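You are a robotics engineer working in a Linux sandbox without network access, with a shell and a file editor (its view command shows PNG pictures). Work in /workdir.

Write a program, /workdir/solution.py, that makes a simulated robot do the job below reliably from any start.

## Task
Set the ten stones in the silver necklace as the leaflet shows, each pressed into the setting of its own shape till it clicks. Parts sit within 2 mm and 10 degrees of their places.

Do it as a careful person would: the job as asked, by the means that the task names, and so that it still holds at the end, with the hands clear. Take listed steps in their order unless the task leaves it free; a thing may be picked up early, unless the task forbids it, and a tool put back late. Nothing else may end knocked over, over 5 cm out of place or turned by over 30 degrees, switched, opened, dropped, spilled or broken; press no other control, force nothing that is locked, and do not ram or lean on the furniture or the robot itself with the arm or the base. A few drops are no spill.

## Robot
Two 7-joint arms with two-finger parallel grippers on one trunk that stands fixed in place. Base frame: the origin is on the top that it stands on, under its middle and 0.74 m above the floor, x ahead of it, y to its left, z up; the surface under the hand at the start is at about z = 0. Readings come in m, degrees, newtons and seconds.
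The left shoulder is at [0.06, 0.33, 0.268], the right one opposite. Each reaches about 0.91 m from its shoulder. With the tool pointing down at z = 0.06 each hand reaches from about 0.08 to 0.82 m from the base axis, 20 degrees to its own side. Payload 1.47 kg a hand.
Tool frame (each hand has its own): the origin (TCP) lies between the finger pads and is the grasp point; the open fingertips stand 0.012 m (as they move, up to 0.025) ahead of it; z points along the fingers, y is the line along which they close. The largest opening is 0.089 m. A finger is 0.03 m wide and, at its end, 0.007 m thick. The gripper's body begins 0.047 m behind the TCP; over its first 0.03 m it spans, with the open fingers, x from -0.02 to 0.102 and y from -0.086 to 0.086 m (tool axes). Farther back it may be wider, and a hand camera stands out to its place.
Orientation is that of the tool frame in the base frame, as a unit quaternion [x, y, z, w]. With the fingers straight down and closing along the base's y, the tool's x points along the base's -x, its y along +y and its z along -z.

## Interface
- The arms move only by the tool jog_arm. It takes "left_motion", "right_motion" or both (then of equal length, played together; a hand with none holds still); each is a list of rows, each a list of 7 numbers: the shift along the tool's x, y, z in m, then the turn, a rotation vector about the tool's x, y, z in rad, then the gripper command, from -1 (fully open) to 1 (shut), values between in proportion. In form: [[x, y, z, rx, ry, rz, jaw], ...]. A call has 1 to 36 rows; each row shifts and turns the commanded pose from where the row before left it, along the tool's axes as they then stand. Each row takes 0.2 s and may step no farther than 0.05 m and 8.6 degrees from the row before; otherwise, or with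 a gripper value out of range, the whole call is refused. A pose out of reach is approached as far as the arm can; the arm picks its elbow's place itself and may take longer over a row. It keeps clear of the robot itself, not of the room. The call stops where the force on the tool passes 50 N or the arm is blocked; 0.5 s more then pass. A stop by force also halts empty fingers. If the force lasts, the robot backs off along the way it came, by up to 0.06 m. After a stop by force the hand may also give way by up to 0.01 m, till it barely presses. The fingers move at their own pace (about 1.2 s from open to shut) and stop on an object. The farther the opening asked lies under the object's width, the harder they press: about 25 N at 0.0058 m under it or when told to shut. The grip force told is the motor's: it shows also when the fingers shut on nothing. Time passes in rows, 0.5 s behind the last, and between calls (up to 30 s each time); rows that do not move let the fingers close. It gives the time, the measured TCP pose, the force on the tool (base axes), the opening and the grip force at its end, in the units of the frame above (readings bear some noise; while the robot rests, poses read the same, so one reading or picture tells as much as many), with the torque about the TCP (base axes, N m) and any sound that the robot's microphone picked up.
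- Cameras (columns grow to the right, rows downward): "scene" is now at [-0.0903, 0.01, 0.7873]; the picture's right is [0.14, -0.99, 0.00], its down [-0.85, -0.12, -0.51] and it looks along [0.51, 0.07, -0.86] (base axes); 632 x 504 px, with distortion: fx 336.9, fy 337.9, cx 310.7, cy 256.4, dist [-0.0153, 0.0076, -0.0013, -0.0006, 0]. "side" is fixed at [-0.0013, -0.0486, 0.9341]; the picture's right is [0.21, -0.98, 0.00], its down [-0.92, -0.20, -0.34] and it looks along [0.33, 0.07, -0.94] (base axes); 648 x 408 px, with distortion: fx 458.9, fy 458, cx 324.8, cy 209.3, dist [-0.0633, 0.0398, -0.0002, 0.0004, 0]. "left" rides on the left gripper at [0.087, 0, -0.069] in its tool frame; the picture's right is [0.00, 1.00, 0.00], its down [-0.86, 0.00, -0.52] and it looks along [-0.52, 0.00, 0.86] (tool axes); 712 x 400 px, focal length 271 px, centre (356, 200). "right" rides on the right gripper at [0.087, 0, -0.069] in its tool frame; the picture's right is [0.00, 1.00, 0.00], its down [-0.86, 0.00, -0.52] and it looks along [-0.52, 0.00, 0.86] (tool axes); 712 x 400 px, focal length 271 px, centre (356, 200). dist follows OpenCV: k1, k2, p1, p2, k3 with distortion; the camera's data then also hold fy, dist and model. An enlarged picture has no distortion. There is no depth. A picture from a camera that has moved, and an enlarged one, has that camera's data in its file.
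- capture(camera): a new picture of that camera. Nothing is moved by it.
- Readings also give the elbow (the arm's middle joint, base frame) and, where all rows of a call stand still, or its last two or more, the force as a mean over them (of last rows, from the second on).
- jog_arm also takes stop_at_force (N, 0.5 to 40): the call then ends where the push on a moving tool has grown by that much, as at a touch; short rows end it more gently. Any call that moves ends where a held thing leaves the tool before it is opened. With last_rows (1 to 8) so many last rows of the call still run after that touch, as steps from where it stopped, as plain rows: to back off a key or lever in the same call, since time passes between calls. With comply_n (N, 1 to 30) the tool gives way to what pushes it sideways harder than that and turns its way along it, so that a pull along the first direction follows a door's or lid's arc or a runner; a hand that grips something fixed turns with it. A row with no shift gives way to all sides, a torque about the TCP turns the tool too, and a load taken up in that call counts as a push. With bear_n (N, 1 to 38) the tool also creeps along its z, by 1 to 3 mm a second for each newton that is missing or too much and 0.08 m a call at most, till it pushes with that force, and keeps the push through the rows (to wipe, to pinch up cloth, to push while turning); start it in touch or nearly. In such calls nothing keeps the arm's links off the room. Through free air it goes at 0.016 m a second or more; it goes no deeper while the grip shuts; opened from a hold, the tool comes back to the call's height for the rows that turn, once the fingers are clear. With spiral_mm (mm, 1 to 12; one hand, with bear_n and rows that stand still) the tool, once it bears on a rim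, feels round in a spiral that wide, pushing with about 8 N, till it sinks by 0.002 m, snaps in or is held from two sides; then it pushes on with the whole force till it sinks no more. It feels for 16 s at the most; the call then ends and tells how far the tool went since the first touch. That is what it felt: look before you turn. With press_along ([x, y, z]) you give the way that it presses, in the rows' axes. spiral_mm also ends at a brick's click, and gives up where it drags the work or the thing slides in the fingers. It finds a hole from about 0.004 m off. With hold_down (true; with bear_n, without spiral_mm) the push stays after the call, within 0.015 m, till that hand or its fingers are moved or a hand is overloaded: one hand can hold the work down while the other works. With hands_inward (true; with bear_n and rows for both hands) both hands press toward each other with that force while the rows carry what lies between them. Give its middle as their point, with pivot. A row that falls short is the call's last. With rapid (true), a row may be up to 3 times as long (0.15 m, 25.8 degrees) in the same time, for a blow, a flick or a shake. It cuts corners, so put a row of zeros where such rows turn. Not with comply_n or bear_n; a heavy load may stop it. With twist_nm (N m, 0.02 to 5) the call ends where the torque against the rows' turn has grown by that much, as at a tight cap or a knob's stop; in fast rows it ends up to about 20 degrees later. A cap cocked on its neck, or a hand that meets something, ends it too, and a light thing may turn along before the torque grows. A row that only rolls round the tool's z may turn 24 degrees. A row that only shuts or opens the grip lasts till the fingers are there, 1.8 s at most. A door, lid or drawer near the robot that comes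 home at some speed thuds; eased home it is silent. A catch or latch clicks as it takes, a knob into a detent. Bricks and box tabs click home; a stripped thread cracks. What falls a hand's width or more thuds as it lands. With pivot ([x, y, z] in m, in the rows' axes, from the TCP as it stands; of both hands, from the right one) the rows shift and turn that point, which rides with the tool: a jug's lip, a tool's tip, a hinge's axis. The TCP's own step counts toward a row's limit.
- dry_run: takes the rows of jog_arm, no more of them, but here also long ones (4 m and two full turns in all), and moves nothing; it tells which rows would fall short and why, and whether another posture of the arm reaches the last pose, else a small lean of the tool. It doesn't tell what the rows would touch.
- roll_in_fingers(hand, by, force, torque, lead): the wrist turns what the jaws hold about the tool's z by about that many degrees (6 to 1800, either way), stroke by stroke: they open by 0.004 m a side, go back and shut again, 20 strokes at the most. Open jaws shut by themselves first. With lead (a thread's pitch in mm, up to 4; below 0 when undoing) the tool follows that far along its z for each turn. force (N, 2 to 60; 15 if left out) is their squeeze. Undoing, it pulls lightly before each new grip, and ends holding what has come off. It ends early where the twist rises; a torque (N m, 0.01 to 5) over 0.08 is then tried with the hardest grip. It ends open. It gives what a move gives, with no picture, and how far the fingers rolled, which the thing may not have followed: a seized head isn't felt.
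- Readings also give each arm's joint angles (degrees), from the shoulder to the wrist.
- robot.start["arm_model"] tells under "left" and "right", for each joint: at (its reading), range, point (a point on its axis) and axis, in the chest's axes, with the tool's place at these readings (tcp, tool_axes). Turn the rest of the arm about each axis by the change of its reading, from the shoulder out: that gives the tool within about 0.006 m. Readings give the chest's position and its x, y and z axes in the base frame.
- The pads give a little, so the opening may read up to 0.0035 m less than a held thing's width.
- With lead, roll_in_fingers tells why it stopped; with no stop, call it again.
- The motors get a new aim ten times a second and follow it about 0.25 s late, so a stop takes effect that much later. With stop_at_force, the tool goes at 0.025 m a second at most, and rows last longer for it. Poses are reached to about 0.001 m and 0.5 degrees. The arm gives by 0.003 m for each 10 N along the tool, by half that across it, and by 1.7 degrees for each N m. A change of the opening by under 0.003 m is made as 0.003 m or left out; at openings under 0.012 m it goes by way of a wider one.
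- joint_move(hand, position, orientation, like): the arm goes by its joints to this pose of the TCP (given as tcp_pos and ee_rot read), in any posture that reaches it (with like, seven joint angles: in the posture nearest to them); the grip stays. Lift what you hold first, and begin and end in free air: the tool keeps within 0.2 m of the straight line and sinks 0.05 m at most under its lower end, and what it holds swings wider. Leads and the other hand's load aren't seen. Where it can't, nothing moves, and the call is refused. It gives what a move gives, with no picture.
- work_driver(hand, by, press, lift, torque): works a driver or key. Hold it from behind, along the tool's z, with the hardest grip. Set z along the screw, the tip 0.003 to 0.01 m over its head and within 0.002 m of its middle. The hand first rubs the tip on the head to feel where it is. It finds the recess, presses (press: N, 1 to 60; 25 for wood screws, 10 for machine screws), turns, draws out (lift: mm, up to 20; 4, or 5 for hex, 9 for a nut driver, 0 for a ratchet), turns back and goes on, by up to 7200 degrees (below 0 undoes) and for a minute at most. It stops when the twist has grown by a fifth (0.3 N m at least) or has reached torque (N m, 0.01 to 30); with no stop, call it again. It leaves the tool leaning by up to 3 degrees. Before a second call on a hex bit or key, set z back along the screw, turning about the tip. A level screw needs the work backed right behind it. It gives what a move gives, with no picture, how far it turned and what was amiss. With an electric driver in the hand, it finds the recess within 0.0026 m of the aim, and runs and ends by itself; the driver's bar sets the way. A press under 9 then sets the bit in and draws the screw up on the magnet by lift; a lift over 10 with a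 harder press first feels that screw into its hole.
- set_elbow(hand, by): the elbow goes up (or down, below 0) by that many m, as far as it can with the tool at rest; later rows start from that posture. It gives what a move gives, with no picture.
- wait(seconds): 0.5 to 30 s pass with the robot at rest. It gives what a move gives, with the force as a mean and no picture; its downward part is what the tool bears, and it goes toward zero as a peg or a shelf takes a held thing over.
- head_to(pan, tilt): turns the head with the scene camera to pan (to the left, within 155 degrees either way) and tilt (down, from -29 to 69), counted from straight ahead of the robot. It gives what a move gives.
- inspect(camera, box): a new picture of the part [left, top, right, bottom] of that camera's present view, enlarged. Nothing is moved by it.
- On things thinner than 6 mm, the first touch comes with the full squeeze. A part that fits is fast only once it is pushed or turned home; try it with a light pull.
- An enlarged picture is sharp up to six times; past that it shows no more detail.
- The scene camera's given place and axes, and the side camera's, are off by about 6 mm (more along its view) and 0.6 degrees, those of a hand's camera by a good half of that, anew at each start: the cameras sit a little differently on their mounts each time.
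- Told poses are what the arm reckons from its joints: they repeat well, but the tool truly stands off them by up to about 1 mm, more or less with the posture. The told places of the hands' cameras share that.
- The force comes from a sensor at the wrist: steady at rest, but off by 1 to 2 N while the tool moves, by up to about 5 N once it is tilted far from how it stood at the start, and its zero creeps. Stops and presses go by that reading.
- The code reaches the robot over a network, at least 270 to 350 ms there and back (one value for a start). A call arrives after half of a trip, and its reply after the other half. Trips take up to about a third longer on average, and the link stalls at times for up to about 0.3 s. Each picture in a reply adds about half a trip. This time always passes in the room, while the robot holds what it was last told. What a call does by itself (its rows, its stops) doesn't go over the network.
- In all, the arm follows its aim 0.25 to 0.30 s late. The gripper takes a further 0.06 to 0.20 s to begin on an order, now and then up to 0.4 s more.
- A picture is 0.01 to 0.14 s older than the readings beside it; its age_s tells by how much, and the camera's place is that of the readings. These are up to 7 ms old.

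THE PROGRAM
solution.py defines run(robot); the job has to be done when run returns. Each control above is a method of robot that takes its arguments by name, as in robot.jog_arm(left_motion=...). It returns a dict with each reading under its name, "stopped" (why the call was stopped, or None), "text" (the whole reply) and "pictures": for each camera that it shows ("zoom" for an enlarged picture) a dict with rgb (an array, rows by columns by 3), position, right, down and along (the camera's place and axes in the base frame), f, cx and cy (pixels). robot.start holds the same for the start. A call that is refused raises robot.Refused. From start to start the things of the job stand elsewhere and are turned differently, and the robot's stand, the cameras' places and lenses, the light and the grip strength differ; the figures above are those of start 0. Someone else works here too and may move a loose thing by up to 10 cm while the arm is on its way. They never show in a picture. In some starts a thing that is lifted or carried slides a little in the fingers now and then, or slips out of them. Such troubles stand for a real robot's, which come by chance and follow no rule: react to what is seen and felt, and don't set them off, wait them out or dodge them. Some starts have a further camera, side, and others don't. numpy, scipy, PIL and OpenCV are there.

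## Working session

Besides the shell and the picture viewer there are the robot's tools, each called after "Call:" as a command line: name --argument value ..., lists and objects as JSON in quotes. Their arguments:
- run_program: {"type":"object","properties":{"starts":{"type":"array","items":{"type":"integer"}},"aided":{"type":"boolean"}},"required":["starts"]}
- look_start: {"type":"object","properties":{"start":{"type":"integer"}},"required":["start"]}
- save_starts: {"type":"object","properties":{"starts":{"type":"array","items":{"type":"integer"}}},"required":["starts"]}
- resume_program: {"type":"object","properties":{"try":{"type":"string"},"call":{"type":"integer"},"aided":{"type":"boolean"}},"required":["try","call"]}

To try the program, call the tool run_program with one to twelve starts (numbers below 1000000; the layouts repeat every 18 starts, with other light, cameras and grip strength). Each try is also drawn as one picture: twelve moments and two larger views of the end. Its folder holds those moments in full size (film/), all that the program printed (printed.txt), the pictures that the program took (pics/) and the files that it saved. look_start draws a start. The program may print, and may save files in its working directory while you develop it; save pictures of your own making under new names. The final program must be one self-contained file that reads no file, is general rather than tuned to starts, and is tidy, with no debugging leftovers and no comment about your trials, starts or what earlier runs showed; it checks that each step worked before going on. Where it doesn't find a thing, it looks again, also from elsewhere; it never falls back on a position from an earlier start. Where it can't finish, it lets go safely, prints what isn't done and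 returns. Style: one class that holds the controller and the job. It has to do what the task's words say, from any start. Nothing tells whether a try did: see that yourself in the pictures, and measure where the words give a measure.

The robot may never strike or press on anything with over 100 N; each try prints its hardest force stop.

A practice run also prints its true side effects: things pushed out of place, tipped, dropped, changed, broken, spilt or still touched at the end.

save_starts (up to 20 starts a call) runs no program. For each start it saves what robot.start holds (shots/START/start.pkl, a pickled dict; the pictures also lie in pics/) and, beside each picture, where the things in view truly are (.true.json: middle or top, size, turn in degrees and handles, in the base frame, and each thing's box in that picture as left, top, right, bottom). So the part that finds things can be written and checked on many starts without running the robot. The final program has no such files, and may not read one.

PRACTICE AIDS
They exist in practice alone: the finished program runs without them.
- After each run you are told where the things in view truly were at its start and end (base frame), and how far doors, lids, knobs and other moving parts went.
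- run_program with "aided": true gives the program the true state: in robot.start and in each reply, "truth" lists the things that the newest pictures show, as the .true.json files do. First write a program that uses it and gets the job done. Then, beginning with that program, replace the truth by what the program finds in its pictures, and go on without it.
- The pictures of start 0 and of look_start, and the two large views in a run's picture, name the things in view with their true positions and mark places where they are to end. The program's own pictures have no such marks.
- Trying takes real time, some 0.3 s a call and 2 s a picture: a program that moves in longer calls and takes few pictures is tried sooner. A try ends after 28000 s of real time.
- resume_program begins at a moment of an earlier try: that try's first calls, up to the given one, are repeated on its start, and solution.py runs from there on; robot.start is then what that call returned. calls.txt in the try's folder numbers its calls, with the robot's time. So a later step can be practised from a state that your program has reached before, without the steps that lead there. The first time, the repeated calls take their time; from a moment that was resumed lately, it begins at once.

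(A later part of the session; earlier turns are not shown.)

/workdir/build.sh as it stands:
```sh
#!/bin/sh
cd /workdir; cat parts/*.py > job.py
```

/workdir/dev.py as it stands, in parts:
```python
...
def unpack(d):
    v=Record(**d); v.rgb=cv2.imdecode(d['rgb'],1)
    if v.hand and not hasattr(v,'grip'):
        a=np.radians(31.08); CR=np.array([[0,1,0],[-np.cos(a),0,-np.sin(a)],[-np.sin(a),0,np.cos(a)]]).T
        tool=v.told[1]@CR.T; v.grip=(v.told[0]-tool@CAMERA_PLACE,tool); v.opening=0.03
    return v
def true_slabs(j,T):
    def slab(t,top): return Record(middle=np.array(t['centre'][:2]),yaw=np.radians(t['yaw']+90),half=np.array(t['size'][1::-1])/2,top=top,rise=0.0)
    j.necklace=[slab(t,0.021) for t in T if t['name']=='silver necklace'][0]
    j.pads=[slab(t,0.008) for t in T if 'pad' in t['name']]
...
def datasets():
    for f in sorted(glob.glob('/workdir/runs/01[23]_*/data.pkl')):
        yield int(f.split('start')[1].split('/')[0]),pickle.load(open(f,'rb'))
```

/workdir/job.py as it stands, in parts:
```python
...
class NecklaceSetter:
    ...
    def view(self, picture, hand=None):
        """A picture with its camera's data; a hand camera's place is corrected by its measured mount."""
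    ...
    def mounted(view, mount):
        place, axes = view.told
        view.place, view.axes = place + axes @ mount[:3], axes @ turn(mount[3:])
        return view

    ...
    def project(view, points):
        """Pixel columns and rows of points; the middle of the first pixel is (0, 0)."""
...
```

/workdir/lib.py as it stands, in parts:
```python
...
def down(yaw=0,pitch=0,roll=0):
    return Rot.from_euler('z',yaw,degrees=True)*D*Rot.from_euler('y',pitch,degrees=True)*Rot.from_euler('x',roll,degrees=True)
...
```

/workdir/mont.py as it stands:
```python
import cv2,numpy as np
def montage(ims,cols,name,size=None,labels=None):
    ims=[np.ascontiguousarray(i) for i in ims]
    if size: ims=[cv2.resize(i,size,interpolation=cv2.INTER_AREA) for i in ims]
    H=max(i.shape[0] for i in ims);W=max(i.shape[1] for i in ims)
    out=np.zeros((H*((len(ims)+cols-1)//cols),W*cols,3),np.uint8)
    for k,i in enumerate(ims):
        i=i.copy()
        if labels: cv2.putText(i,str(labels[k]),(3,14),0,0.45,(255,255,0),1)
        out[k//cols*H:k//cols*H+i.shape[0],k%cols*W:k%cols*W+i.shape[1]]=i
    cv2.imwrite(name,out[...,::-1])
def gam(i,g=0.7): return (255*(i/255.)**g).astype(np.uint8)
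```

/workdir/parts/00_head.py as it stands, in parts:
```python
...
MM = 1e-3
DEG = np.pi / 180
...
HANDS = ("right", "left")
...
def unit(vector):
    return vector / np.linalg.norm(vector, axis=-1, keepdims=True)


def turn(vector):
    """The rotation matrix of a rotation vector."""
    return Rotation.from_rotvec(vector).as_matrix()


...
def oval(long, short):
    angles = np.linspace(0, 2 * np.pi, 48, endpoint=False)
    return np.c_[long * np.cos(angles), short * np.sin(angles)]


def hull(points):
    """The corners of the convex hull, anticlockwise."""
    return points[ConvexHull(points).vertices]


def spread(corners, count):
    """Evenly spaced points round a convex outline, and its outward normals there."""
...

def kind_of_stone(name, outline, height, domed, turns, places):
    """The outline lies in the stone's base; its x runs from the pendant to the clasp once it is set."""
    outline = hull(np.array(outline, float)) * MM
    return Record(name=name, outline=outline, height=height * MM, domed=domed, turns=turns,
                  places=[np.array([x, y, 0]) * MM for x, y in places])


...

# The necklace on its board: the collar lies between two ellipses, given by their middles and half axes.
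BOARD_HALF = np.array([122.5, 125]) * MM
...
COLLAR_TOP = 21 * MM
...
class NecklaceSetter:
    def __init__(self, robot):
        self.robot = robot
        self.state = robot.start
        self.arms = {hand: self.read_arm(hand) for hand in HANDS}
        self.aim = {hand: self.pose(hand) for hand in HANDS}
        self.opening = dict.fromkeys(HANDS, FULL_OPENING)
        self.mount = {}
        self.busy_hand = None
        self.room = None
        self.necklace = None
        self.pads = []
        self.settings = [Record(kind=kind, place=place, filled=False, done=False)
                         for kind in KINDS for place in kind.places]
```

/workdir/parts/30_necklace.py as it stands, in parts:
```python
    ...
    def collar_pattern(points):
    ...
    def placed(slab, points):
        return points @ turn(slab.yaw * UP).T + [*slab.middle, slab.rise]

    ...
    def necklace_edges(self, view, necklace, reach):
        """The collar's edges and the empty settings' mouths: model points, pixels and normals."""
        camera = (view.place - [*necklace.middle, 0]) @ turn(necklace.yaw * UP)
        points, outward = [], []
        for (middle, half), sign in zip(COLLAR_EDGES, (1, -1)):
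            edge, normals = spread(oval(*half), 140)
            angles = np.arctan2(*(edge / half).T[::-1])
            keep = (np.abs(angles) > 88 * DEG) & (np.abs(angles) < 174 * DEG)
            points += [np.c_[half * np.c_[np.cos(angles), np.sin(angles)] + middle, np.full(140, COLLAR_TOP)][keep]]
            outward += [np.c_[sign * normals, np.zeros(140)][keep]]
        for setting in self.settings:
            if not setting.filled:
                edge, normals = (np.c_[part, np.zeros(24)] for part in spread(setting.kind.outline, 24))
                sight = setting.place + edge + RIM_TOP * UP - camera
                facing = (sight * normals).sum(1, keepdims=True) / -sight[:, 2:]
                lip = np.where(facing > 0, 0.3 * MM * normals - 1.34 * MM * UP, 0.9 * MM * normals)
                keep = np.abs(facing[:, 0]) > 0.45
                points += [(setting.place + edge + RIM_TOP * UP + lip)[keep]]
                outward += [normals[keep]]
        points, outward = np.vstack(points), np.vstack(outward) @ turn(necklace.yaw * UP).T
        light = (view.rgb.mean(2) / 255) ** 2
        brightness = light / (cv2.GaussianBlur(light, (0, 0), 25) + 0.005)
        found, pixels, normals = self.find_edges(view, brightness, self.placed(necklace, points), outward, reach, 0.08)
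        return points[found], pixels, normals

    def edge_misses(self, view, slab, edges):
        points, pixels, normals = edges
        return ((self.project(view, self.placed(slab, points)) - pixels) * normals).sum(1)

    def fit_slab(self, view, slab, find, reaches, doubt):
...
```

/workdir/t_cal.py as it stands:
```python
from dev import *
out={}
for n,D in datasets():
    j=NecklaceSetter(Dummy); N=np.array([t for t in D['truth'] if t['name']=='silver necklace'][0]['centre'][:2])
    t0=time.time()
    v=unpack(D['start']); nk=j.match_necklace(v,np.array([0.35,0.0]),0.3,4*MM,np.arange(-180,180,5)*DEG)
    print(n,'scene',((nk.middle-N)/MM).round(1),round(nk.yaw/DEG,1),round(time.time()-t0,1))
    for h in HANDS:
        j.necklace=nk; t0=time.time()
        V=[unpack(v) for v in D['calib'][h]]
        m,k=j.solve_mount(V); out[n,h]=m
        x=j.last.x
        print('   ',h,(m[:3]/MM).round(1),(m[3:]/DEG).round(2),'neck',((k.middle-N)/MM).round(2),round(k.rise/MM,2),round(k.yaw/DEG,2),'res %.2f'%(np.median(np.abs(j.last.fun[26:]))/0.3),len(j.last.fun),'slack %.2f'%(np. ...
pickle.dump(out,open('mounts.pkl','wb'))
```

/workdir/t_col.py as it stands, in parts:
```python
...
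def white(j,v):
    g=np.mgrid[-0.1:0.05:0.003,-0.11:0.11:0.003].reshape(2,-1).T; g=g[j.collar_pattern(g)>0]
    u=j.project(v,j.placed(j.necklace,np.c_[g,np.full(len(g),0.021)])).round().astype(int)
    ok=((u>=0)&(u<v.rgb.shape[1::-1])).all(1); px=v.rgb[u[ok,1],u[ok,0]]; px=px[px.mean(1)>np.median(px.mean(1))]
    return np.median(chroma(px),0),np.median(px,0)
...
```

View /workdir/v/a.png

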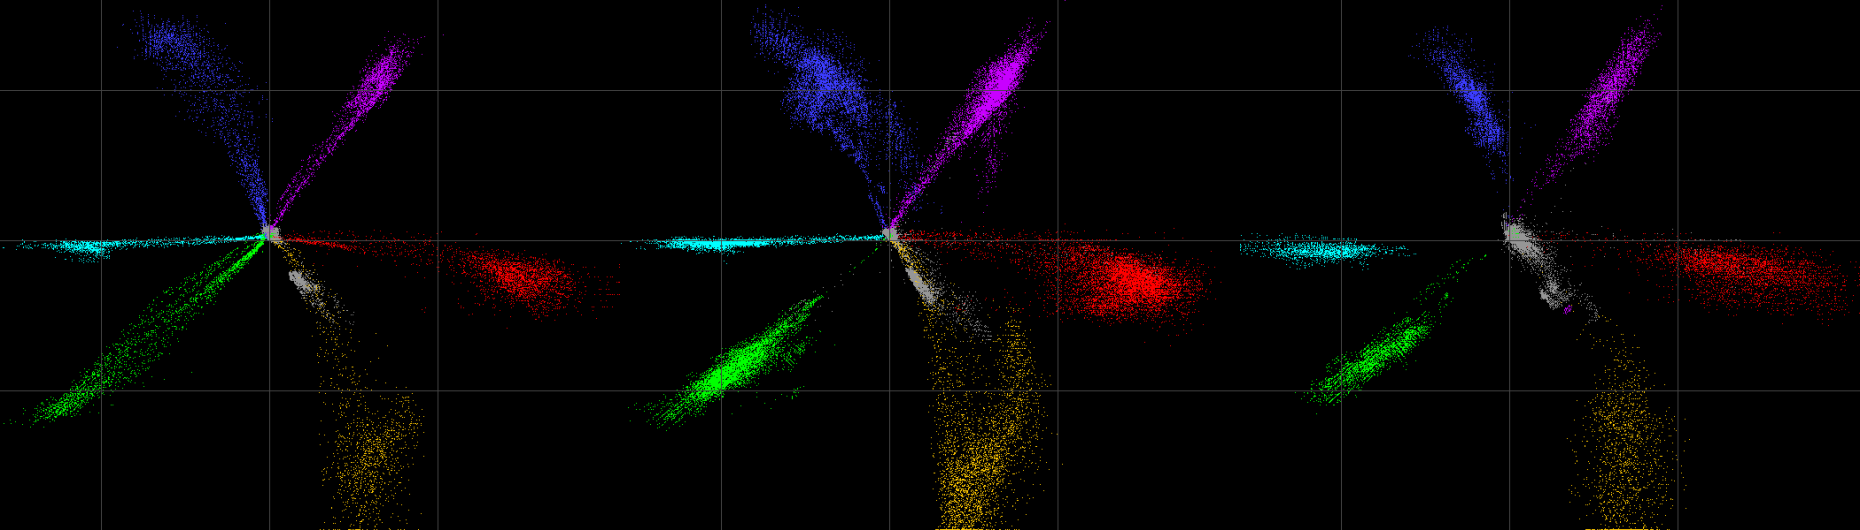

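```bash
cd /workdir; python3 - <<'EOF'
s=open('parts/30_necklace.py').read()
s=s.replace('''        light = (view.rgb.mean(2) / 255) ** 2
        brightness = light / (cv2.GaussianBlur(light, (0, 0), 25) + 0.005)
''','''        brightness = np.log(cv2.GaussianBlur(view.rgb.mean(2), (0, 0), 0.7) + 40)
''').replace("outward, reach, 0.08)","outward, reach, 0.04)")
s=s.replace('''        points, pixels, normals = edges
        return ((self.project(view, self.placed(slab, points)) - pixels) * normals).sum(1)
''','''        """How many pixels the model lies off the edges, less the little that blur shifts them all."""
        points, pixels, normals = edges
        misses = ((self.project(view, self.placed(slab, points)) - pixels) * normals).sum(1)
        return misses - np.clip(np.clip(misses, -1, 2).sum() / max(len(misses), 1), 0, 0.8)
''')
s+='''    def measure_white(self, view):
        """The colour cast of a camera, from the silver of the collar."""
        points = np.mgrid[-0.08:0.04:0.003, -0.11:0.11:0.003].reshape(2, -1).T
        points = points[self.collar_pattern(points) > 0]
        pixels = self.project(view, self.placed(self.necklace, np.c_[points, np.full(len(points), COLLAR_TOP)]))
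        pixels = pixels[((pixels >= 0) & (pixels < view.rgb.shape[1::-1])).all(1)].astype(int)
        colours = view.rgb[pixels[:, 1], pixels[:, 0]]
        silver = np.median(colours[colours.sum(1) >= np.median(colours.sum(1))], 0)
        self.white[view.hand] = silver / silver[1]

'''
open('parts/30_necklace.py','w').write(s)
s=open('parts/00_head.py').read()
a=s.index('def kind_of_stone'); b=s.index('# The necklace on its board')
s=s[:a]+'''def kind_of_stone(name, outline, height, domed, turns, colour, places):
    """A stone is a straight wall on a flat base, under a domed or cut crown.

    Its x runs from the pendant to the clasp once it is set, and it looks the same after each of so many turns.
    Its colour is the logarithm of red and of blue over green."""
    outline = hull(np.array(outline, float)) * MM
    middle = spread(outline, 200)[0].mean(0)
    crown = [(np.sin(angle), np.cos(angle)) for angle in np.radians([20, 40, 60, 80])] if domed else [(1, 0.6)]
    levels = [(0, 0.94), (0.5 * MM, 1), (WALL, 1)] + [(WALL + up * (height * MM - WALL), size) for up, size in crown]
    corners = np.vstack([np.c_[middle + size * (outline - middle), np.full(len(outline), z)] for z, size in levels])
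    return Record(name=name, outline=outline, height=height * MM, turns=turns, colour=np.array(colour),
                  corners=corners, middle=np.r_[middle, height * MM / 2],
                  radius=np.linalg.norm(outline - middle, axis=1).max(),
                  places=[np.array([x, y, 0]) * MM for x, y in places])


# The stones in the leaflet's order, with the places of their settings on the necklace's board.
WALL = 8 * MM
KINDS = [
    kind_of_stone("turquoise", oval(15.5, 11.5), 14, True, 2, (-1.1, -0.03), [(-54.05, 0)]),
    kind_of_stone("amber", [*oval(9, 9), (18, 1.3), (18, -1.3)], 13, True, 1, (0.62, -1.5), [(-100.49, 0)]),
    kind_of_stone("amethyst", oval(11, 8), 12, True, 2, (0.65, 1.0), [(-43.17, 38.17), (-43.17, -38.17)]),
    kind_of_stone("jade", [(x * a, y * b) for x in (1, -1) for y in (1, -1) for a, b in ((8, 5.3), (5.3, 8))],
                  11, False, 4, (-1.0, -0.9), [(-23.14, 64.77), (-23.14, -64.77)]),
    kind_of_stone("lapis", oval(9, 9)[4::8], 12, False, 6, (-0.4, 1.1), [(4.15, 81.38), (4.15, -81.38)]),
    kind_of_stone("carnelian", oval(7, 7), 12, True, 48, (1.5, -0.25), [(35.3, 87.2), (35.3, -87.2)]),
]

'''+s[b:]
s=s.replace("        self.mount = {}\n","        self.mount = {}\n        self.white = {}\n")
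open('parts/00_head.py','w').write(s)
EOF
cat > parts/40_stones.py <<'EOF'
    # ------------------------------------------------------------------ the stones

    def chroma(self, view, blur):
        logs = np.log(cv2.GaussianBlur(view.rgb.astype(np.float32), (0, 0), blur) / self.white.get(view.hand, 1) + 6)
        return logs[..., ::2] - logs[..., 1:2]

    @staticmethod
    def share(chroma, kind):
        """How much of a stone's colour each pixel has: about 1 on the stone, 0 or less on the wood and the felt."""
        red, blue = np.moveaxis(chroma, -1, 0)
        along = chroma @ kind.colour / (kind.colour @ kind.colour)
        aside = np.abs(chroma @ (kind.colour[::-1] * [1, -1])) / (kind.colour @ kind.colour)
        share = along - 1.5 * np.maximum(aside - 0.15 * along, 0)
        if kind.name == "amber":
            return np.minimum(share, -blue - 0.35 * red - 0.3)
        if kind.name == "carnelian":
            return np.minimum(share, 0.7 * (red + 0.85 * blue))
        return share

    def outline_planes(self, view, kind, near, reach):
        """Planes through the camera that touch the stone's patch of colour, as normals and offsets; or None."""
        share = self.share(self.chroma(view, 1.2), kind)
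        scale = view.focal[0] / ((near - view.place) @ view.axes[:, 2])
        count, labels = cv2.connectedComponents(cv2.morphologyEx(
            (share > 0.2).astype(np.uint8), cv2.MORPH_OPEN, np.ones((3, 3), np.uint8)))
        rows, columns = np.indices(share.shape)
        column, row = self.project(view, near)
        closeness = np.exp(-((columns - column) ** 2 + (rows - row) ** 2) / (scale * (reach + kind.radius)) ** 2)
        strength = np.bincount(labels.ravel(), (closeness * (share > 0.4)).ravel(), count) / (scale * MM) ** 2
        strength[0] = 0
        if strength.max() < 12:
            return None
        patch = np.c_[columns[labels == strength.argmax()], rows[labels == strength.argmax()]]
        rim = cv2.convexHull(patch.astype(np.int32))[:, 0]
        sight = self.rays(view, patch.mean(0))
        across = unit(np.cross(sight, view.axes[:, 1]))
        angles = np.arange(0, 360, 7.5)[:, None] * DEG
        ways = np.cos(angles) * across + np.sin(angles) * np.cross(sight, across)
        rays = self.rays(view, rim)
        slopes = rays @ ways.T / (rays @ sight)[:, None]
        normals = unit(ways - slopes.max(0)[:, None] * sight)
        inside = ((rim > 1) & (rim < np.array(share.shape[::-1]) - 2)).all(1)[slopes.argmax(0)]
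        return Record(normals=normals[inside], offsets=normals[inside] @ view.place, sight=sight, camera=view.place)

    @staticmethod
    def gaps(stone, planes):
        """How far the model reaches beyond each plane."""
        return (planes.normals @ stone.axes @ stone.kind.corners.T).max(1) + planes.normals @ stone.place - planes.offsets

    @staticmethod
    def softened(gaps):
        """Misses for least squares. Glancing faces lose their colour, so a patch may well be too small."""
        size = np.where(gaps > 0, 0.25 * MM, 0.6 * MM)
        return np.sign(gaps) * size * np.sqrt(np.log1p((gaps / size) ** 2)) / (0.25 * MM)

    @staticmethod
    def shifted(stone, change):
        """The stone after a shift and a turn about its middle."""
        axes = turn(change[3:6]) @ stone.axes
        place = stone.place + change[:3] + (stone.axes - axes) @ stone.kind.middle
        return Record(kind=stone.kind, place=place, axes=axes)

    @staticmethod
    def middle(stone):
        return stone.place + stone.axes @ stone.kind.middle

    @staticmethod
    def solid(stone):
        return stone.place + stone.kind.corners @ stone.axes.T

    def refine(self, stone, seen, doubt, slack=0.3 * MM):
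        """The pose near this one that fits the outlines best, moving only as far as the doubt allows."""
        doubt = np.r_[doubt, np.full(3 * len(seen), slack)]

        def misses(guess):
            trial = self.shifted(stone, guess * doubt)
            slacks = (guess * doubt)[6:].reshape(-1, 3)
            return np.concatenate([guess] + [0.5 * self.softened(self.gaps(trial, planes) + planes.normals @ give)
                                             for planes, give in zip(seen, slacks)])
        solved = least_squares(misses, np.zeros(len(doubt)), max_nfev=25)
        stone = self.shifted(stone, solved.x * doubt)
        stone.misfit = 2 * solved.cost / len(seen)
        return stone

    def likely_poses(self, kind, seen):
        """The best pose for each way that a stone may lie, from upright to upside down."""
        normals = np.vstack([planes.normals for planes in seen])
        offsets = np.concatenate([planes.offsets for planes in seen])
        rolls = np.arange(0, 360 / kind.turns, 15)
        poses = []
        for tilts in ([0], [15, 30], [45, 60], [75, 90, 105], [120, 135, 150], [165, 180]):
            angles = [(heading, tilt, roll) for tilt in tilts for heading in range(0, 360, 15) for roll in rolls]
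            axes = Rotation.from_euler("ZYZ", angles, degrees=True).as_matrix()
            short = offsets - np.array([(normals @ each @ kind.corners.T).max(1) for each in axes])
            places = short @ np.linalg.pinv(normals).T
            best = (self.softened(places @ normals.T - short) ** 2).sum(1).argmin()
            rough = Record(kind=kind, place=places[best], axes=axes[best])
            poses.append(self.refine(rough, seen, np.r_[[0.01] * 3, [0.5] * 3]))
        return poses

EOF
./build.sh; python3 t_cal.py | grep -v scene | cut -c1-120 | awk 'NR%4==0'
cat > t_st.py <<'EOF'
from dev import *
from mont import *
import sys
M=pickle.load(open('mounts.pkl','rb'))
def cases():
    for n,D in datasets():
        j=NecklaceSetter(Dummy); true_slabs(j,D['truth'])
        for h in HANDS: j.measure_white(j.mounted(unpack(D['calib'][h][2]),M[n,h]))
        for i,s in enumerate(D['stones']):
            k=[k for k in KINDS if k.name in s['truth']['name']][0]
            yield (n,i),j,k,s['truth'],[j.mounted(unpack(v),M[n,s['hand']]) for v in s['views']]
def draw(j,v,st,share=True):
    im=gam(v.rgb).copy()
    if share:
        m=(j.share(j.chroma(v,1.2),st.kind)>0.2).astype(np.uint8); cv2.drawContours(im,cv2.findContours(m,cv2.RETR_LIST,cv2.CHAIN_APPROX_NONE)[0],-1,(255,255,0),1)
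    u=j.project(v,j.solid(st)); cv2.polylines(im,[(hull(u)*16).astype(np.int32)],True,(255,255,255),1,cv2.LINE_AA,4)
    c=u.mean(0); r=int(np.ptp(u,axis=0).max()*0.65)
    return cv2.resize(cv2.getRectSubPix(im,(2*r,2*r),tuple(map(float,c))),(200,200),interpolation=cv2.INTER_AREA)
def tilt(s): return np.degrees(np.arccos(np.clip(s.axes[2,2],-1,1)))
if __name__=='__main__':
    R=[];t0=time.time()
    for key,j,k,t,V in cases():
        c=np.array(t['centre']); seen=[j.outline_planes(v,k,c,0.01) for v in V[1:4]]
        if None in seen: print(key,k.name,'unseen',[s is None for s in seen]); continue
        P=j.likely_poses(k,seen); b=min(P,key=lambda p:p.misfit)
        other=[p for p in P if abs(tilt(p)-tilt(b))>25]; o=min(other,key=lambda p:p.misfit) if other else b
        R.append((key,k.name,t,seen,b.place,b.axes,b.misfit))
        if abs(tilt(b)-t['tilt'])>4 or o.misfit<1.5*b.misfit or b.misfit>20: print(key,k.name,'true',t['tilt'],'got %.0f (%.1f) next %.0f (%.1f)'%(tilt(b),b.misfit,tilt(o),o.misfit),((j.middle(b)-c)/MM).round(1))
    pickle.dump(R,open('fits.pkl','wb')); print(len(R),time.time()-t0)
    for k in KINDS: print(k.name,np.percentile([r[6] for r in R if r[1]==k.name],[10,50,90]))
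EOF
python3 t_st.py
```

```text
    left [1.4 2.6 1.6] [ 0.01 -0.09 -0.08] neck [-0.06 -0.22] -0.0 -0.26 res 0.17 583 slack 0.03 1.1
    left [ 3.7 -4.1 -4.5] [ 0.36  0.09 -0.1 ] neck [-0.32  1.03] -0.01 -0.16 res 0.22 587 slack 0.02 1.1
    left [-1.1 -0.5 -5.1] [-0.08  0.17  0.23] neck [-0.6   0.55] -0.02 -0.32 res 0.19 630 slack 0.03 1.3
    left [ 2.3  2.3 -2.8] [-0.14 -0.16  0.11] neck [-0.75  0.05] -0.02 -0.03 res 0.18 620 slack 0.04 1.2
    left [-1.8  2.3 -1.1] [ 0.13 -0.21 -0.1 ] neck [ 0.19 -0.7 ] -0.01 0.05 res 0.22 597 slack 0.10 1.2
    left [-3.9  0.9  1. ] [ 0.1  -0.25 -0.24] neck [-0.56  0.09] 0.0 0.1 res 0.21 598 slack 0.04 1.1
(16, 2) jade true 0 got 3 (4.3) next 177 (5.3) [-0.3 -0.  -0.4]
(16, 3) lapis true 90 got 75 (26.4) next 156 (29.3) [-1.8  0.3  0.9]
(16, 6) amethyst true 0 got 4 (2.2) next 175 (4.7) [1.8 1.  0.1]
(16, 7) jade true 0 got 176 (7.7) next 4 (7.7) [ 1.6  1.3 -2.4]
(19, 0) turquoise true 0 got 15 (18.0) next 168 (20.6) [-0.2  1.5 -0.1]
(19, 1) amethyst true 0 got 0 (3.8) next 180 (5.1) [-0.3 -0.  -1. ]
(19, 3) lapis true 0 got 6 (8.1) next 179 (9.7) [-0.   0.1 -0.7]
(19, 4) carnelian true 142 got 37 (51.3) next 142 (53.3) [0.1 0.9 2.2]
(19, 5) amber true 0 got 24 (25.5) next 158 (29.0) [-0.8 -2.1  1.2]
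(19, 6) amethyst true 0 got 1 (3.9) next 178 (5.4) [-0.4  0.6 -0.1]
(19, 7) jade true 0 got 174 (10.0) next 6 (10.1) [-0.4 -0.3 -2.6]
(19, 8) lapis true 0 got 5 (18.1) next 175 (19.4) [-0.3  0.6 -0.5]
(20, 0) turquoise true 0 got 4 (16.0) next 177 (19.1) [-1.2 -0.2 -1.1]
(20, 1) jade true 0 got 2 (3.6) next 176 (4.4) [-1.5 -0.5 -0.3]
(20, 2) lapis true 180 got 178 (20.5) next 4 (21.5) [-1.9  0.2 -1. ]
(20, 4) carnelian true 0 got 2 (4.0) next 180 (5.9) [-1.5  0.   0.2]
(20, 5) amber true 0 got 13 (18.7) next 168 (19.3) [-2.8 -0.4  0.1]
(20, 6) amethyst true 180 got 177 (8.6) next 5 (10.4) [-0.6  0.8  0.2]
(20, 7) amethyst true 0 got 1 (5.6) next 179 (7.5) [-1.6  0.1 -0.3]
(20, 8) jade true 0 got 175 (7.2) next 5 (7.2) [-0.4  0.1 -2.8]
(21, 0) turquoise true 36 got 39 (17.0) next 7 (20.6) [-1.   0.9 -0.3]
(21, 1) amethyst true 0 got 2 (15.9) next 174 (18.0) [-1.5  0.7 -0.2]
(21, 2) jade true 0 got 0 (5.5) next 178 (6.5) [-1.4  0.4 -0.6]
(21, 3) carnelian true 0 got 2 (5.1) next 178 (6.1) [-1.7 -0.4 -0.5]
(21, 4) amber true 0 got 2 (14.3) next 178 (17.0) [ 0.7  2.  -0.3]
(21, 5) amethyst true 0 got 5 (2.7) next 175 (4.9) [-0.7  0.6 -0.2]
(21, 6) jade true 0 got 2 (5.5) next 177 (5.7) [-0.3  1.  -0.7]
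(21, 7) lapis true 0 got 3 (19.6) next 62 (21.5) [ 0.1  1.4 -0.4]
(21, 8) lapis true 0 got 3 (23.5) next 64 (24.9) [-1.2  0.7 -0.4]
(21, 9) carnelian true 0 got 2 (5.0) next 177 (5.9) [ 0.4  1.7 -0.6]
(22, 0) turquoise true 0 got 3 (9.8) next 180 (13.3) [ 0.5 -0.3 -1. ]
(22, 1) amethyst true 48 got 51 (11.3) next 127 (15.3) [ 0.8 -0.1 -0.1]
(22, 2) jade true 0 got 176 (4.0) next 4 (4.1) [ 0.6 -0.6 -3. ]
(22, 3) lapis true 0 got 5 (18.1) next 42 (19.3) [ 0.4 -0.3 -0.5]
(22, 4) carnelian true 0 got 1 (3.8) next 179 (4.9) [ 0.8 -0.  -0.4]
(22, 5) amber true 0 got 2 (22.2) next 55 (25.8) [ 1.3 -1.9 -0.6]
(22, 6) amethyst true 0 got 5 (5.1) next 175 (6.9) [ 1.4 -0.4 -0.3]
(22, 7) jade true 0 got 3 (10.7) next 174 (11.3) [ 1.4 -0.7 -0.6]
(22, 8) lapis true 0 got 1 (8.2) next 177 (10.8) [ 1.5 -0.5 -0.5]
(22, 9) carnelian true 0 got 2 (5.9) next 177 (6.6) [ 0.8 -0.8 -0.5]
(23, 1) amethyst true 0 got 2 (20.3) next 178 (22.4) [-0.4 -0.1 -0.3]
(23, 2) jade true 0 got 2 (4.6) next 177 (5.6) [-0.3 -0.2  0. ]
(23, 3) lapis true 0 got 6 (4.5) next 177 (7.3) [-0.4  0.  -0.5]
(23, 4) carnelian true 0 got 2 (2.9) next 178 (4.0) [ 0.1  0.8 -0.7]
(23, 5) amber true 0 got 7 (16.0) next 178 (17.8) [-1.9  0.8  0.1]
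(23, 6) amethyst true 0 got 3 (4.6) next 178 (5.8) [-0.4  0.6 -0.3]
(23, 7) jade true 0 got 4 (8.7) next 176 (8.7) [-1.3  0.7  0.1]
(23, 9) carnelian true 90 got 86 (8.5) next 17 (14.3) [-1.2  0.1 -0.3]
(26, 0) turquoise true 0 got 3 (11.0) next 180 (14.6) [ 0.5 -0.2 -1.3]
(26, 1) amethyst true 33 got 33 (10.6) next 149 (15.1) [-0.3  0.5 -0.4]
(26, 2) jade true 0 got 2 (3.6) next 176 (4.1) [ 0.1  0.1 -0.5]
(26, 3) lapis true 0 got 5 (15.9) next 62 (19.3) [ 1.   0.8 -1. ]
(26, 5) amber true 0 got 6 (10.5) next 177 (12.8) [-0.7 -0.5 -0.2]
(26, 6) amethyst true 0 got 4 (3.6) next 176 (5.1) [ 0.4  0.3 -0. ]
(26, 7) jade true 0 got 174 (10.1) next 6 (10.2) [-0.7 -0.4 -2.9]
(26, 8) lapis true 180 got 179 (23.0) next 3 (24.3) [ 0.9  0.2 -0. ]
(26, 9) carnelian true 0 got 3 (4.4) next 177 (6.0) [-0.6 -1.  -0.2]
(27, 0) turquoise true 23 got 25 (13.7) next 156 (19.2) [-1.2  0.6 -0.6]
(27, 1) amethyst true 180 got 6 (8.9) next 176 (9.2) [-0.4  0.2  2.6]
(27, 2) jade true 0 got 3 (3.9) next 177 (5.0) [-0.6 -0.5 -0.2]
(27, 3) lapis true 0 got 4 (20.8) next 42 (21.4) [-1.1 -0.3 -0.5]
(27, 5) amber true 0 got 1 (20.1) next 169 (23.2) [-1.8 -0.3 -0.4]
(27, 6) amethyst true 0 got 5 (3.0) next 174 (4.9) [-0.4  0.   0.3]
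(27, 7) jade true 0 got 174 (9.2) next 6 (9.2) [-0.6  0.2 -2.8]
(27, 8) lapis true 0 got 4 (5.1) next 175 (5.9) [-0.6 -0.2 -0.1]
(27, 9) carnelian true 0 got 1 (20.7) next 178 (21.9) [-0.7  0.2 -0.1]
(28, 0) turquoise true 0 got 1 (8.0) next 179 (11.9) [ 0.4  1.3 -0.6]
(28, 1) amethyst true 0 got 1 (4.6) next 178 (6.3) [-0.1  1.6 -0. ]
(28, 2) jade true 0 got 2 (4.7) next 177 (5.1) [ 0.2  1.1 -0.5]
(28, 3) lapis true 0 got 6 (21.5) next 178 (24.4) [ 0.2  0.7 -0.6]
(28, 6) amber true 0 got 5 (15.0) next 178 (16.9) [1.2 0.4 0.4]
(28, 7) amethyst true 0 got 5 (3.8) next 175 (6.2) [0.5 0.5 0.1]
(28, 8) jade true 0 got 3 (8.1) next 176 (8.2) [ 0.4  0.1 -0.1]
(31, 0) turquoise true 0 got 1 (7.6) next 179 (10.9) [ 0.7  0.1 -0.6]
(31, 1) amethyst true 0 got 2 (5.0) next 178 (6.4) [ 0.5  0.2 -0.5]
(31, 2) jade true 0 got 1 (5.3) next 178 (5.6) [ 0.6  0.1 -0.1]
(31, 3) lapis true 43 got 46 (16.7) next 164 (21.3) [ 0.7  0.5 -0.2]
(31, 6) amber true 0 got 18 (18.9) next 165 (20.6) [-1.6 -2.7  0.4]
(31, 7) amethyst true 36 got 32 (7.8) next 152 (11.7) [-0.1 -1.4  0. ]
(31, 8) jade true 0 got 174 (9.1) next 6 (9.1) [ 0.2 -1.  -2.5]
(32, 0) turquoise true 0 got 3 (10.1) next 179 (12.8) [ 0.5 -1.  -0.8]
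(32, 2) jade true 0 got 3 (3.0) next 177 (3.4) [ 0.7 -0.8 -0.3]
(32, 3) lapis true 0 got 3 (6.9) next 178 (8.3) [ 0.7 -0.5 -0. ]
(32, 4) carnelian true 0 got 172 (10.7) next 8 (11.0) [ 1.3 -1.3 -2.4]
(32, 5) amber true 0 got 11 (21.6) next 171 (21.6) [-1.5 -2.  -0.1]
(32, 7) jade true 0 got 175 (8.7) next 5 (8.8) [ 0.5 -0.5 -2.8]
(33, 0) turquoise true 0 got 2 (10.4) next 179 (13.1) [ 1.   1.4 -0.7]
(33, 1) amethyst true 0 got 1 (6.4) next 179 (7.6) [ 0.9  1.5 -0.4]
(33, 2) jade true 0 got 3 (5.8) next 177 (6.3) [ 0.5  0.7 -0.6]
(33, 3) lapis true 0 got 4 (22.0) next 57 (23.0) [ 0.9  1.2 -0.4]
(33, 4) carnelian true 180 got 175 (4.5) next 6 (6.4) [ 1.2  0.9 -1.2]
(33, 5) amber true 0 got 2 (23.1) next 53 (27.8) [-0.4  0.8 -0. ]
(33, 6) amethyst true 0 got 4 (2.8) next 176 (5.3) [-0.1 -0.  -0.1]
(33, 7) jade unseen [True, True, True]
(33, 9) carnelian true 0 got 4 (3.7) next 176 (5.1) [-0.4  0.2 -0.2]
(35, 1) jade true 0 got 3 (5.1) next 176 (5.9) [-0.8  1.3  0. ]
(35, 2) lapis true 0 got 50 (17.3) next 5 (19.3) [-0.3  2.8 -0.1]
(35, 4) amber true 0 got 4 (15.7) next 175 (16.4) [-0.5  1.1  0.7]
(35, 5) amethyst true 0 got 4 (2.2) next 176 (3.7) [0.2 0.5 0.3]
(35, 6) jade true 0 got 175 (7.9) next 4 (8.0) [-0.1  0.4 -2.2]
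(35, 7) lapis true 90 got 88 (13.6) next 28 (16.8) [-0.6  1.1 -0.2]
129 42.26888370513916
turquoise [ 7.2788 10.0699 16.8227]
amber [11.2256 18.7299 22.8941]
amethyst [ 2.4435  4.8088 10.9427]
jade [3.7316 5.8147 9.6863]
lapis [ 3.0252 14.7558 22.5083]
carnelian [1.8054 4.2416 9.7617]
```

```bash
cd /workdir; cat > t_view.py <<'EOF'
from t_st import *
F={r[0]:r for r in pickle.load(open('fits.pkl','rb'))}
want=eval(sys.argv[1]); ims=[];lab=[]
for key,j,k,t,V in cases():
    if key in want:
        st=Record(kind=k,place=F[key][4],axes=F[key][5])
        ims+=[draw(j,v,st) for v in V[1:4]]; lab+=[f"{key} {t['tilt']} {tilt(st):.0f}",'','']
montage(ims,9,'v/a.png',labels=lab)
EOF
python3 t_view.py "[(16,3),(16,7),(19,0),(19,4),(19,5),(21,8),(22,5),(23,1),(27,9),(31,6),(32,4),(35,2),(20,2),(27,1),(26,7)]"
```

```text
(no output)
```

View /workdir/v/a.png

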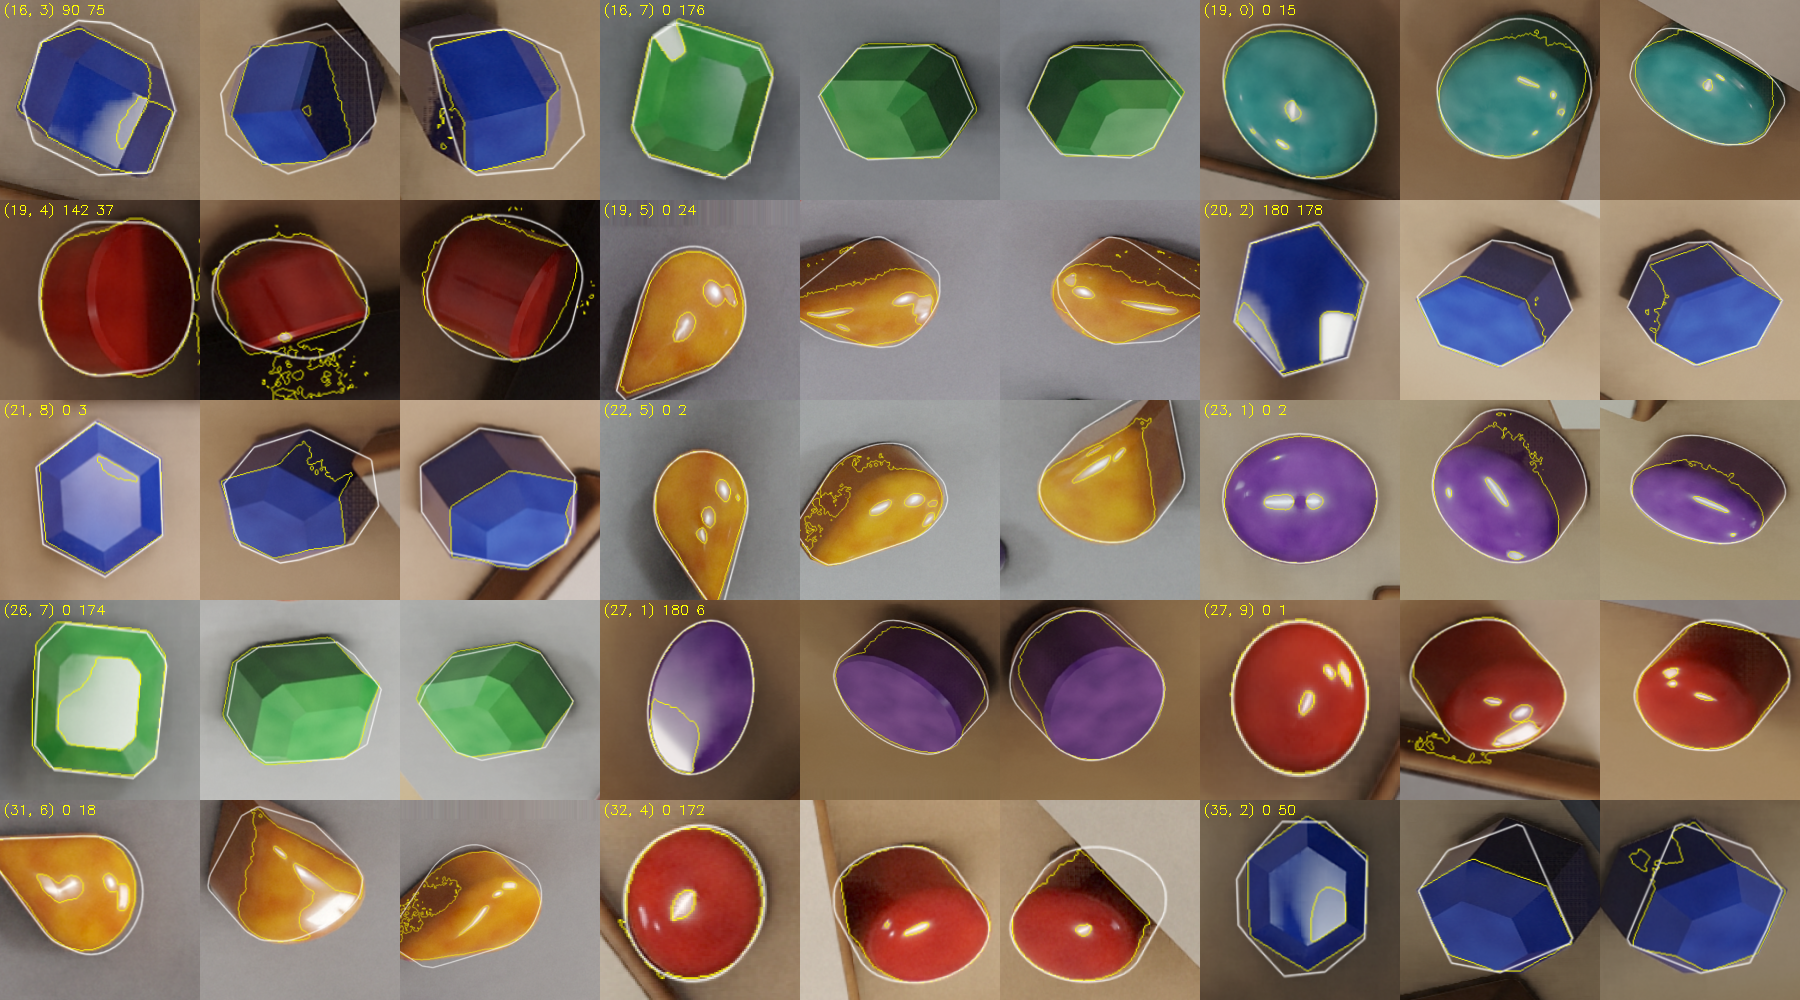

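```bash
cd /workdir; python3 - <<'EOF'
s=open('parts/00_head.py').read()
a=s.index('def kind_of_stone'); b=s.index('# The stones in the leaflet')
s=s[:a]+'''def kind_of_stone(name, outline, crown, peak, turns, colour, places):
    """A stone is a straight wall on a flat base, under a crown: rings (height, size) that shrink toward x = peak.

    Its x runs from the pendant to the clasp once it is set, and it looks the same after each of so many turns.
    Its colour is the logarithm of red and of blue over green."""
    outline, peak = hull(np.array(outline, float)) * MM, np.array([peak * MM, 0])
    rings = [(0, 1 - FOOT / np.abs(outline[:, 1]).max()), (FOOT, 1)] + [(z * MM, size) for z, size in crown]
    corners = np.vstack([np.c_[peak + size * (outline - peak), np.full(len(outline), z)] for z, size in rings])
    solid = ConvexHull(corners)
    edges = []
    for face, neighbours in enumerate(solid.neighbors):
        for other in neighbours[neighbours > face]:
            start, end = corners[np.intersect1d(solid.simplices[face], solid.simplices[other])]
            faces, count = solid.equations[[face, other], :3], int(np.linalg.norm(end - start) / (1.2 * MM)) + 1
            if faces[0] @ faces[1] < 0.9999:
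                edges += [(start + (end - start) * (i + 0.5) / count, (end - start) / count, *faces) for i in range(count)]
    middle = np.r_[(outline.min(0) + outline.max(0)) / 2, rings[-1][0] / 2]
    return Record(name=name, outline=outline, wall=rings[2][0], height=rings[-1][0], turns=turns,
                  colour=np.array(colour), corners=corners, faces=solid.equations, edges=np.array(edges), middle=middle,
                  radius=np.linalg.norm(outline - middle[:2], axis=1).max(),
                  places=[np.array([x, y, 0]) * MM for x, y in places])


def dome(wall, height):
    return [(wall + up * (height - wall), size) for up, size in ((0, 1), (0.35, 0.92), (0.65, 0.73), (0.88, 0.45), (1, 0.12))]


'''+s[b:]
a=s.index('WALL = 8'); b=s.index('# The necklace on its board')
s=s[:a]+'''FOOT = 0.6 * MM
KINDS = [
    kind_of_stone("turquoise", oval(15.5, 11.5), dome(8, 14), 0, 2, (-1.1, -0.03), [(-54.05, 0)]),
    kind_of_stone("amber", [*oval(9, 9), (18, 1.3), (18, -1.3)], dome(8, 13), 2, 1, (0.62, -1.5), [(-100.49, 0)]),
    kind_of_stone("amethyst", oval(11, 8), dome(8, 12), 0, 2, (0.65, 1.0), [(-43.17, 38.17), (-43.17, -38.17)]),
    kind_of_stone("jade", [(x * a, y * b) for x in (1, -1) for y in (1, -1) for a, b in ((8, 5.3), (5.3, 8))],
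                  [(8, 1), (11, 0.6)], 0, 4, (-1.0, -0.9), [(-23.14, 64.77), (-23.14, -64.77)]),
    kind_of_stone("lapis", oval(9, 9)[4::8], [(8, 1), (12, 0.6)], 0, 6, (-0.4, 1.1), [(4.15, 81.38), (4.15, -81.38)]),
    kind_of_stone("carnelian", oval(7, 7), dome(8, 12), 0, 48, (1.5, -0.25), [(35.3, 87.2), (35.3, -87.2)]),
]

'''+s[b:]
open('parts/00_head.py','w').write(s)
EOF
./build.sh
cat > t_shape.py <<'EOF'
from t_st import *
F={r[0]:r for r in pickle.load(open('fits.pkl','rb'))}
# average rectified side views of upright stones: profile in a plane through the axis, facing the camera
from collections import defaultdict
ims=[];lab=[]
for key,j,k,t,V in cases():
    if key in [(16,1),(16,5),(23,9),(21,0),(16,3),(19,4),(31,7),(35,7)]:
        for v in V[1:4]:
            u=j.project(v,np.array(t['centre'])); sc=v.focal[0]/((np.array(t['centre'])-v.place)@v.axes[:,2]); r=int(sc*(k.radius+0.006))
            ims.append(cv2.resize(cv2.getRectSubPix(gam(v.rgb,0.55),(2*r,2*r),tuple(map(float,u))),(300,300),interpolation=cv2.INTER_CUBIC)); lab.append(str(key))
montage(ims[:18],6,'v/a.png',labels=lab)
EOF
python3 t_shape.py
```

```text
(no output)
```

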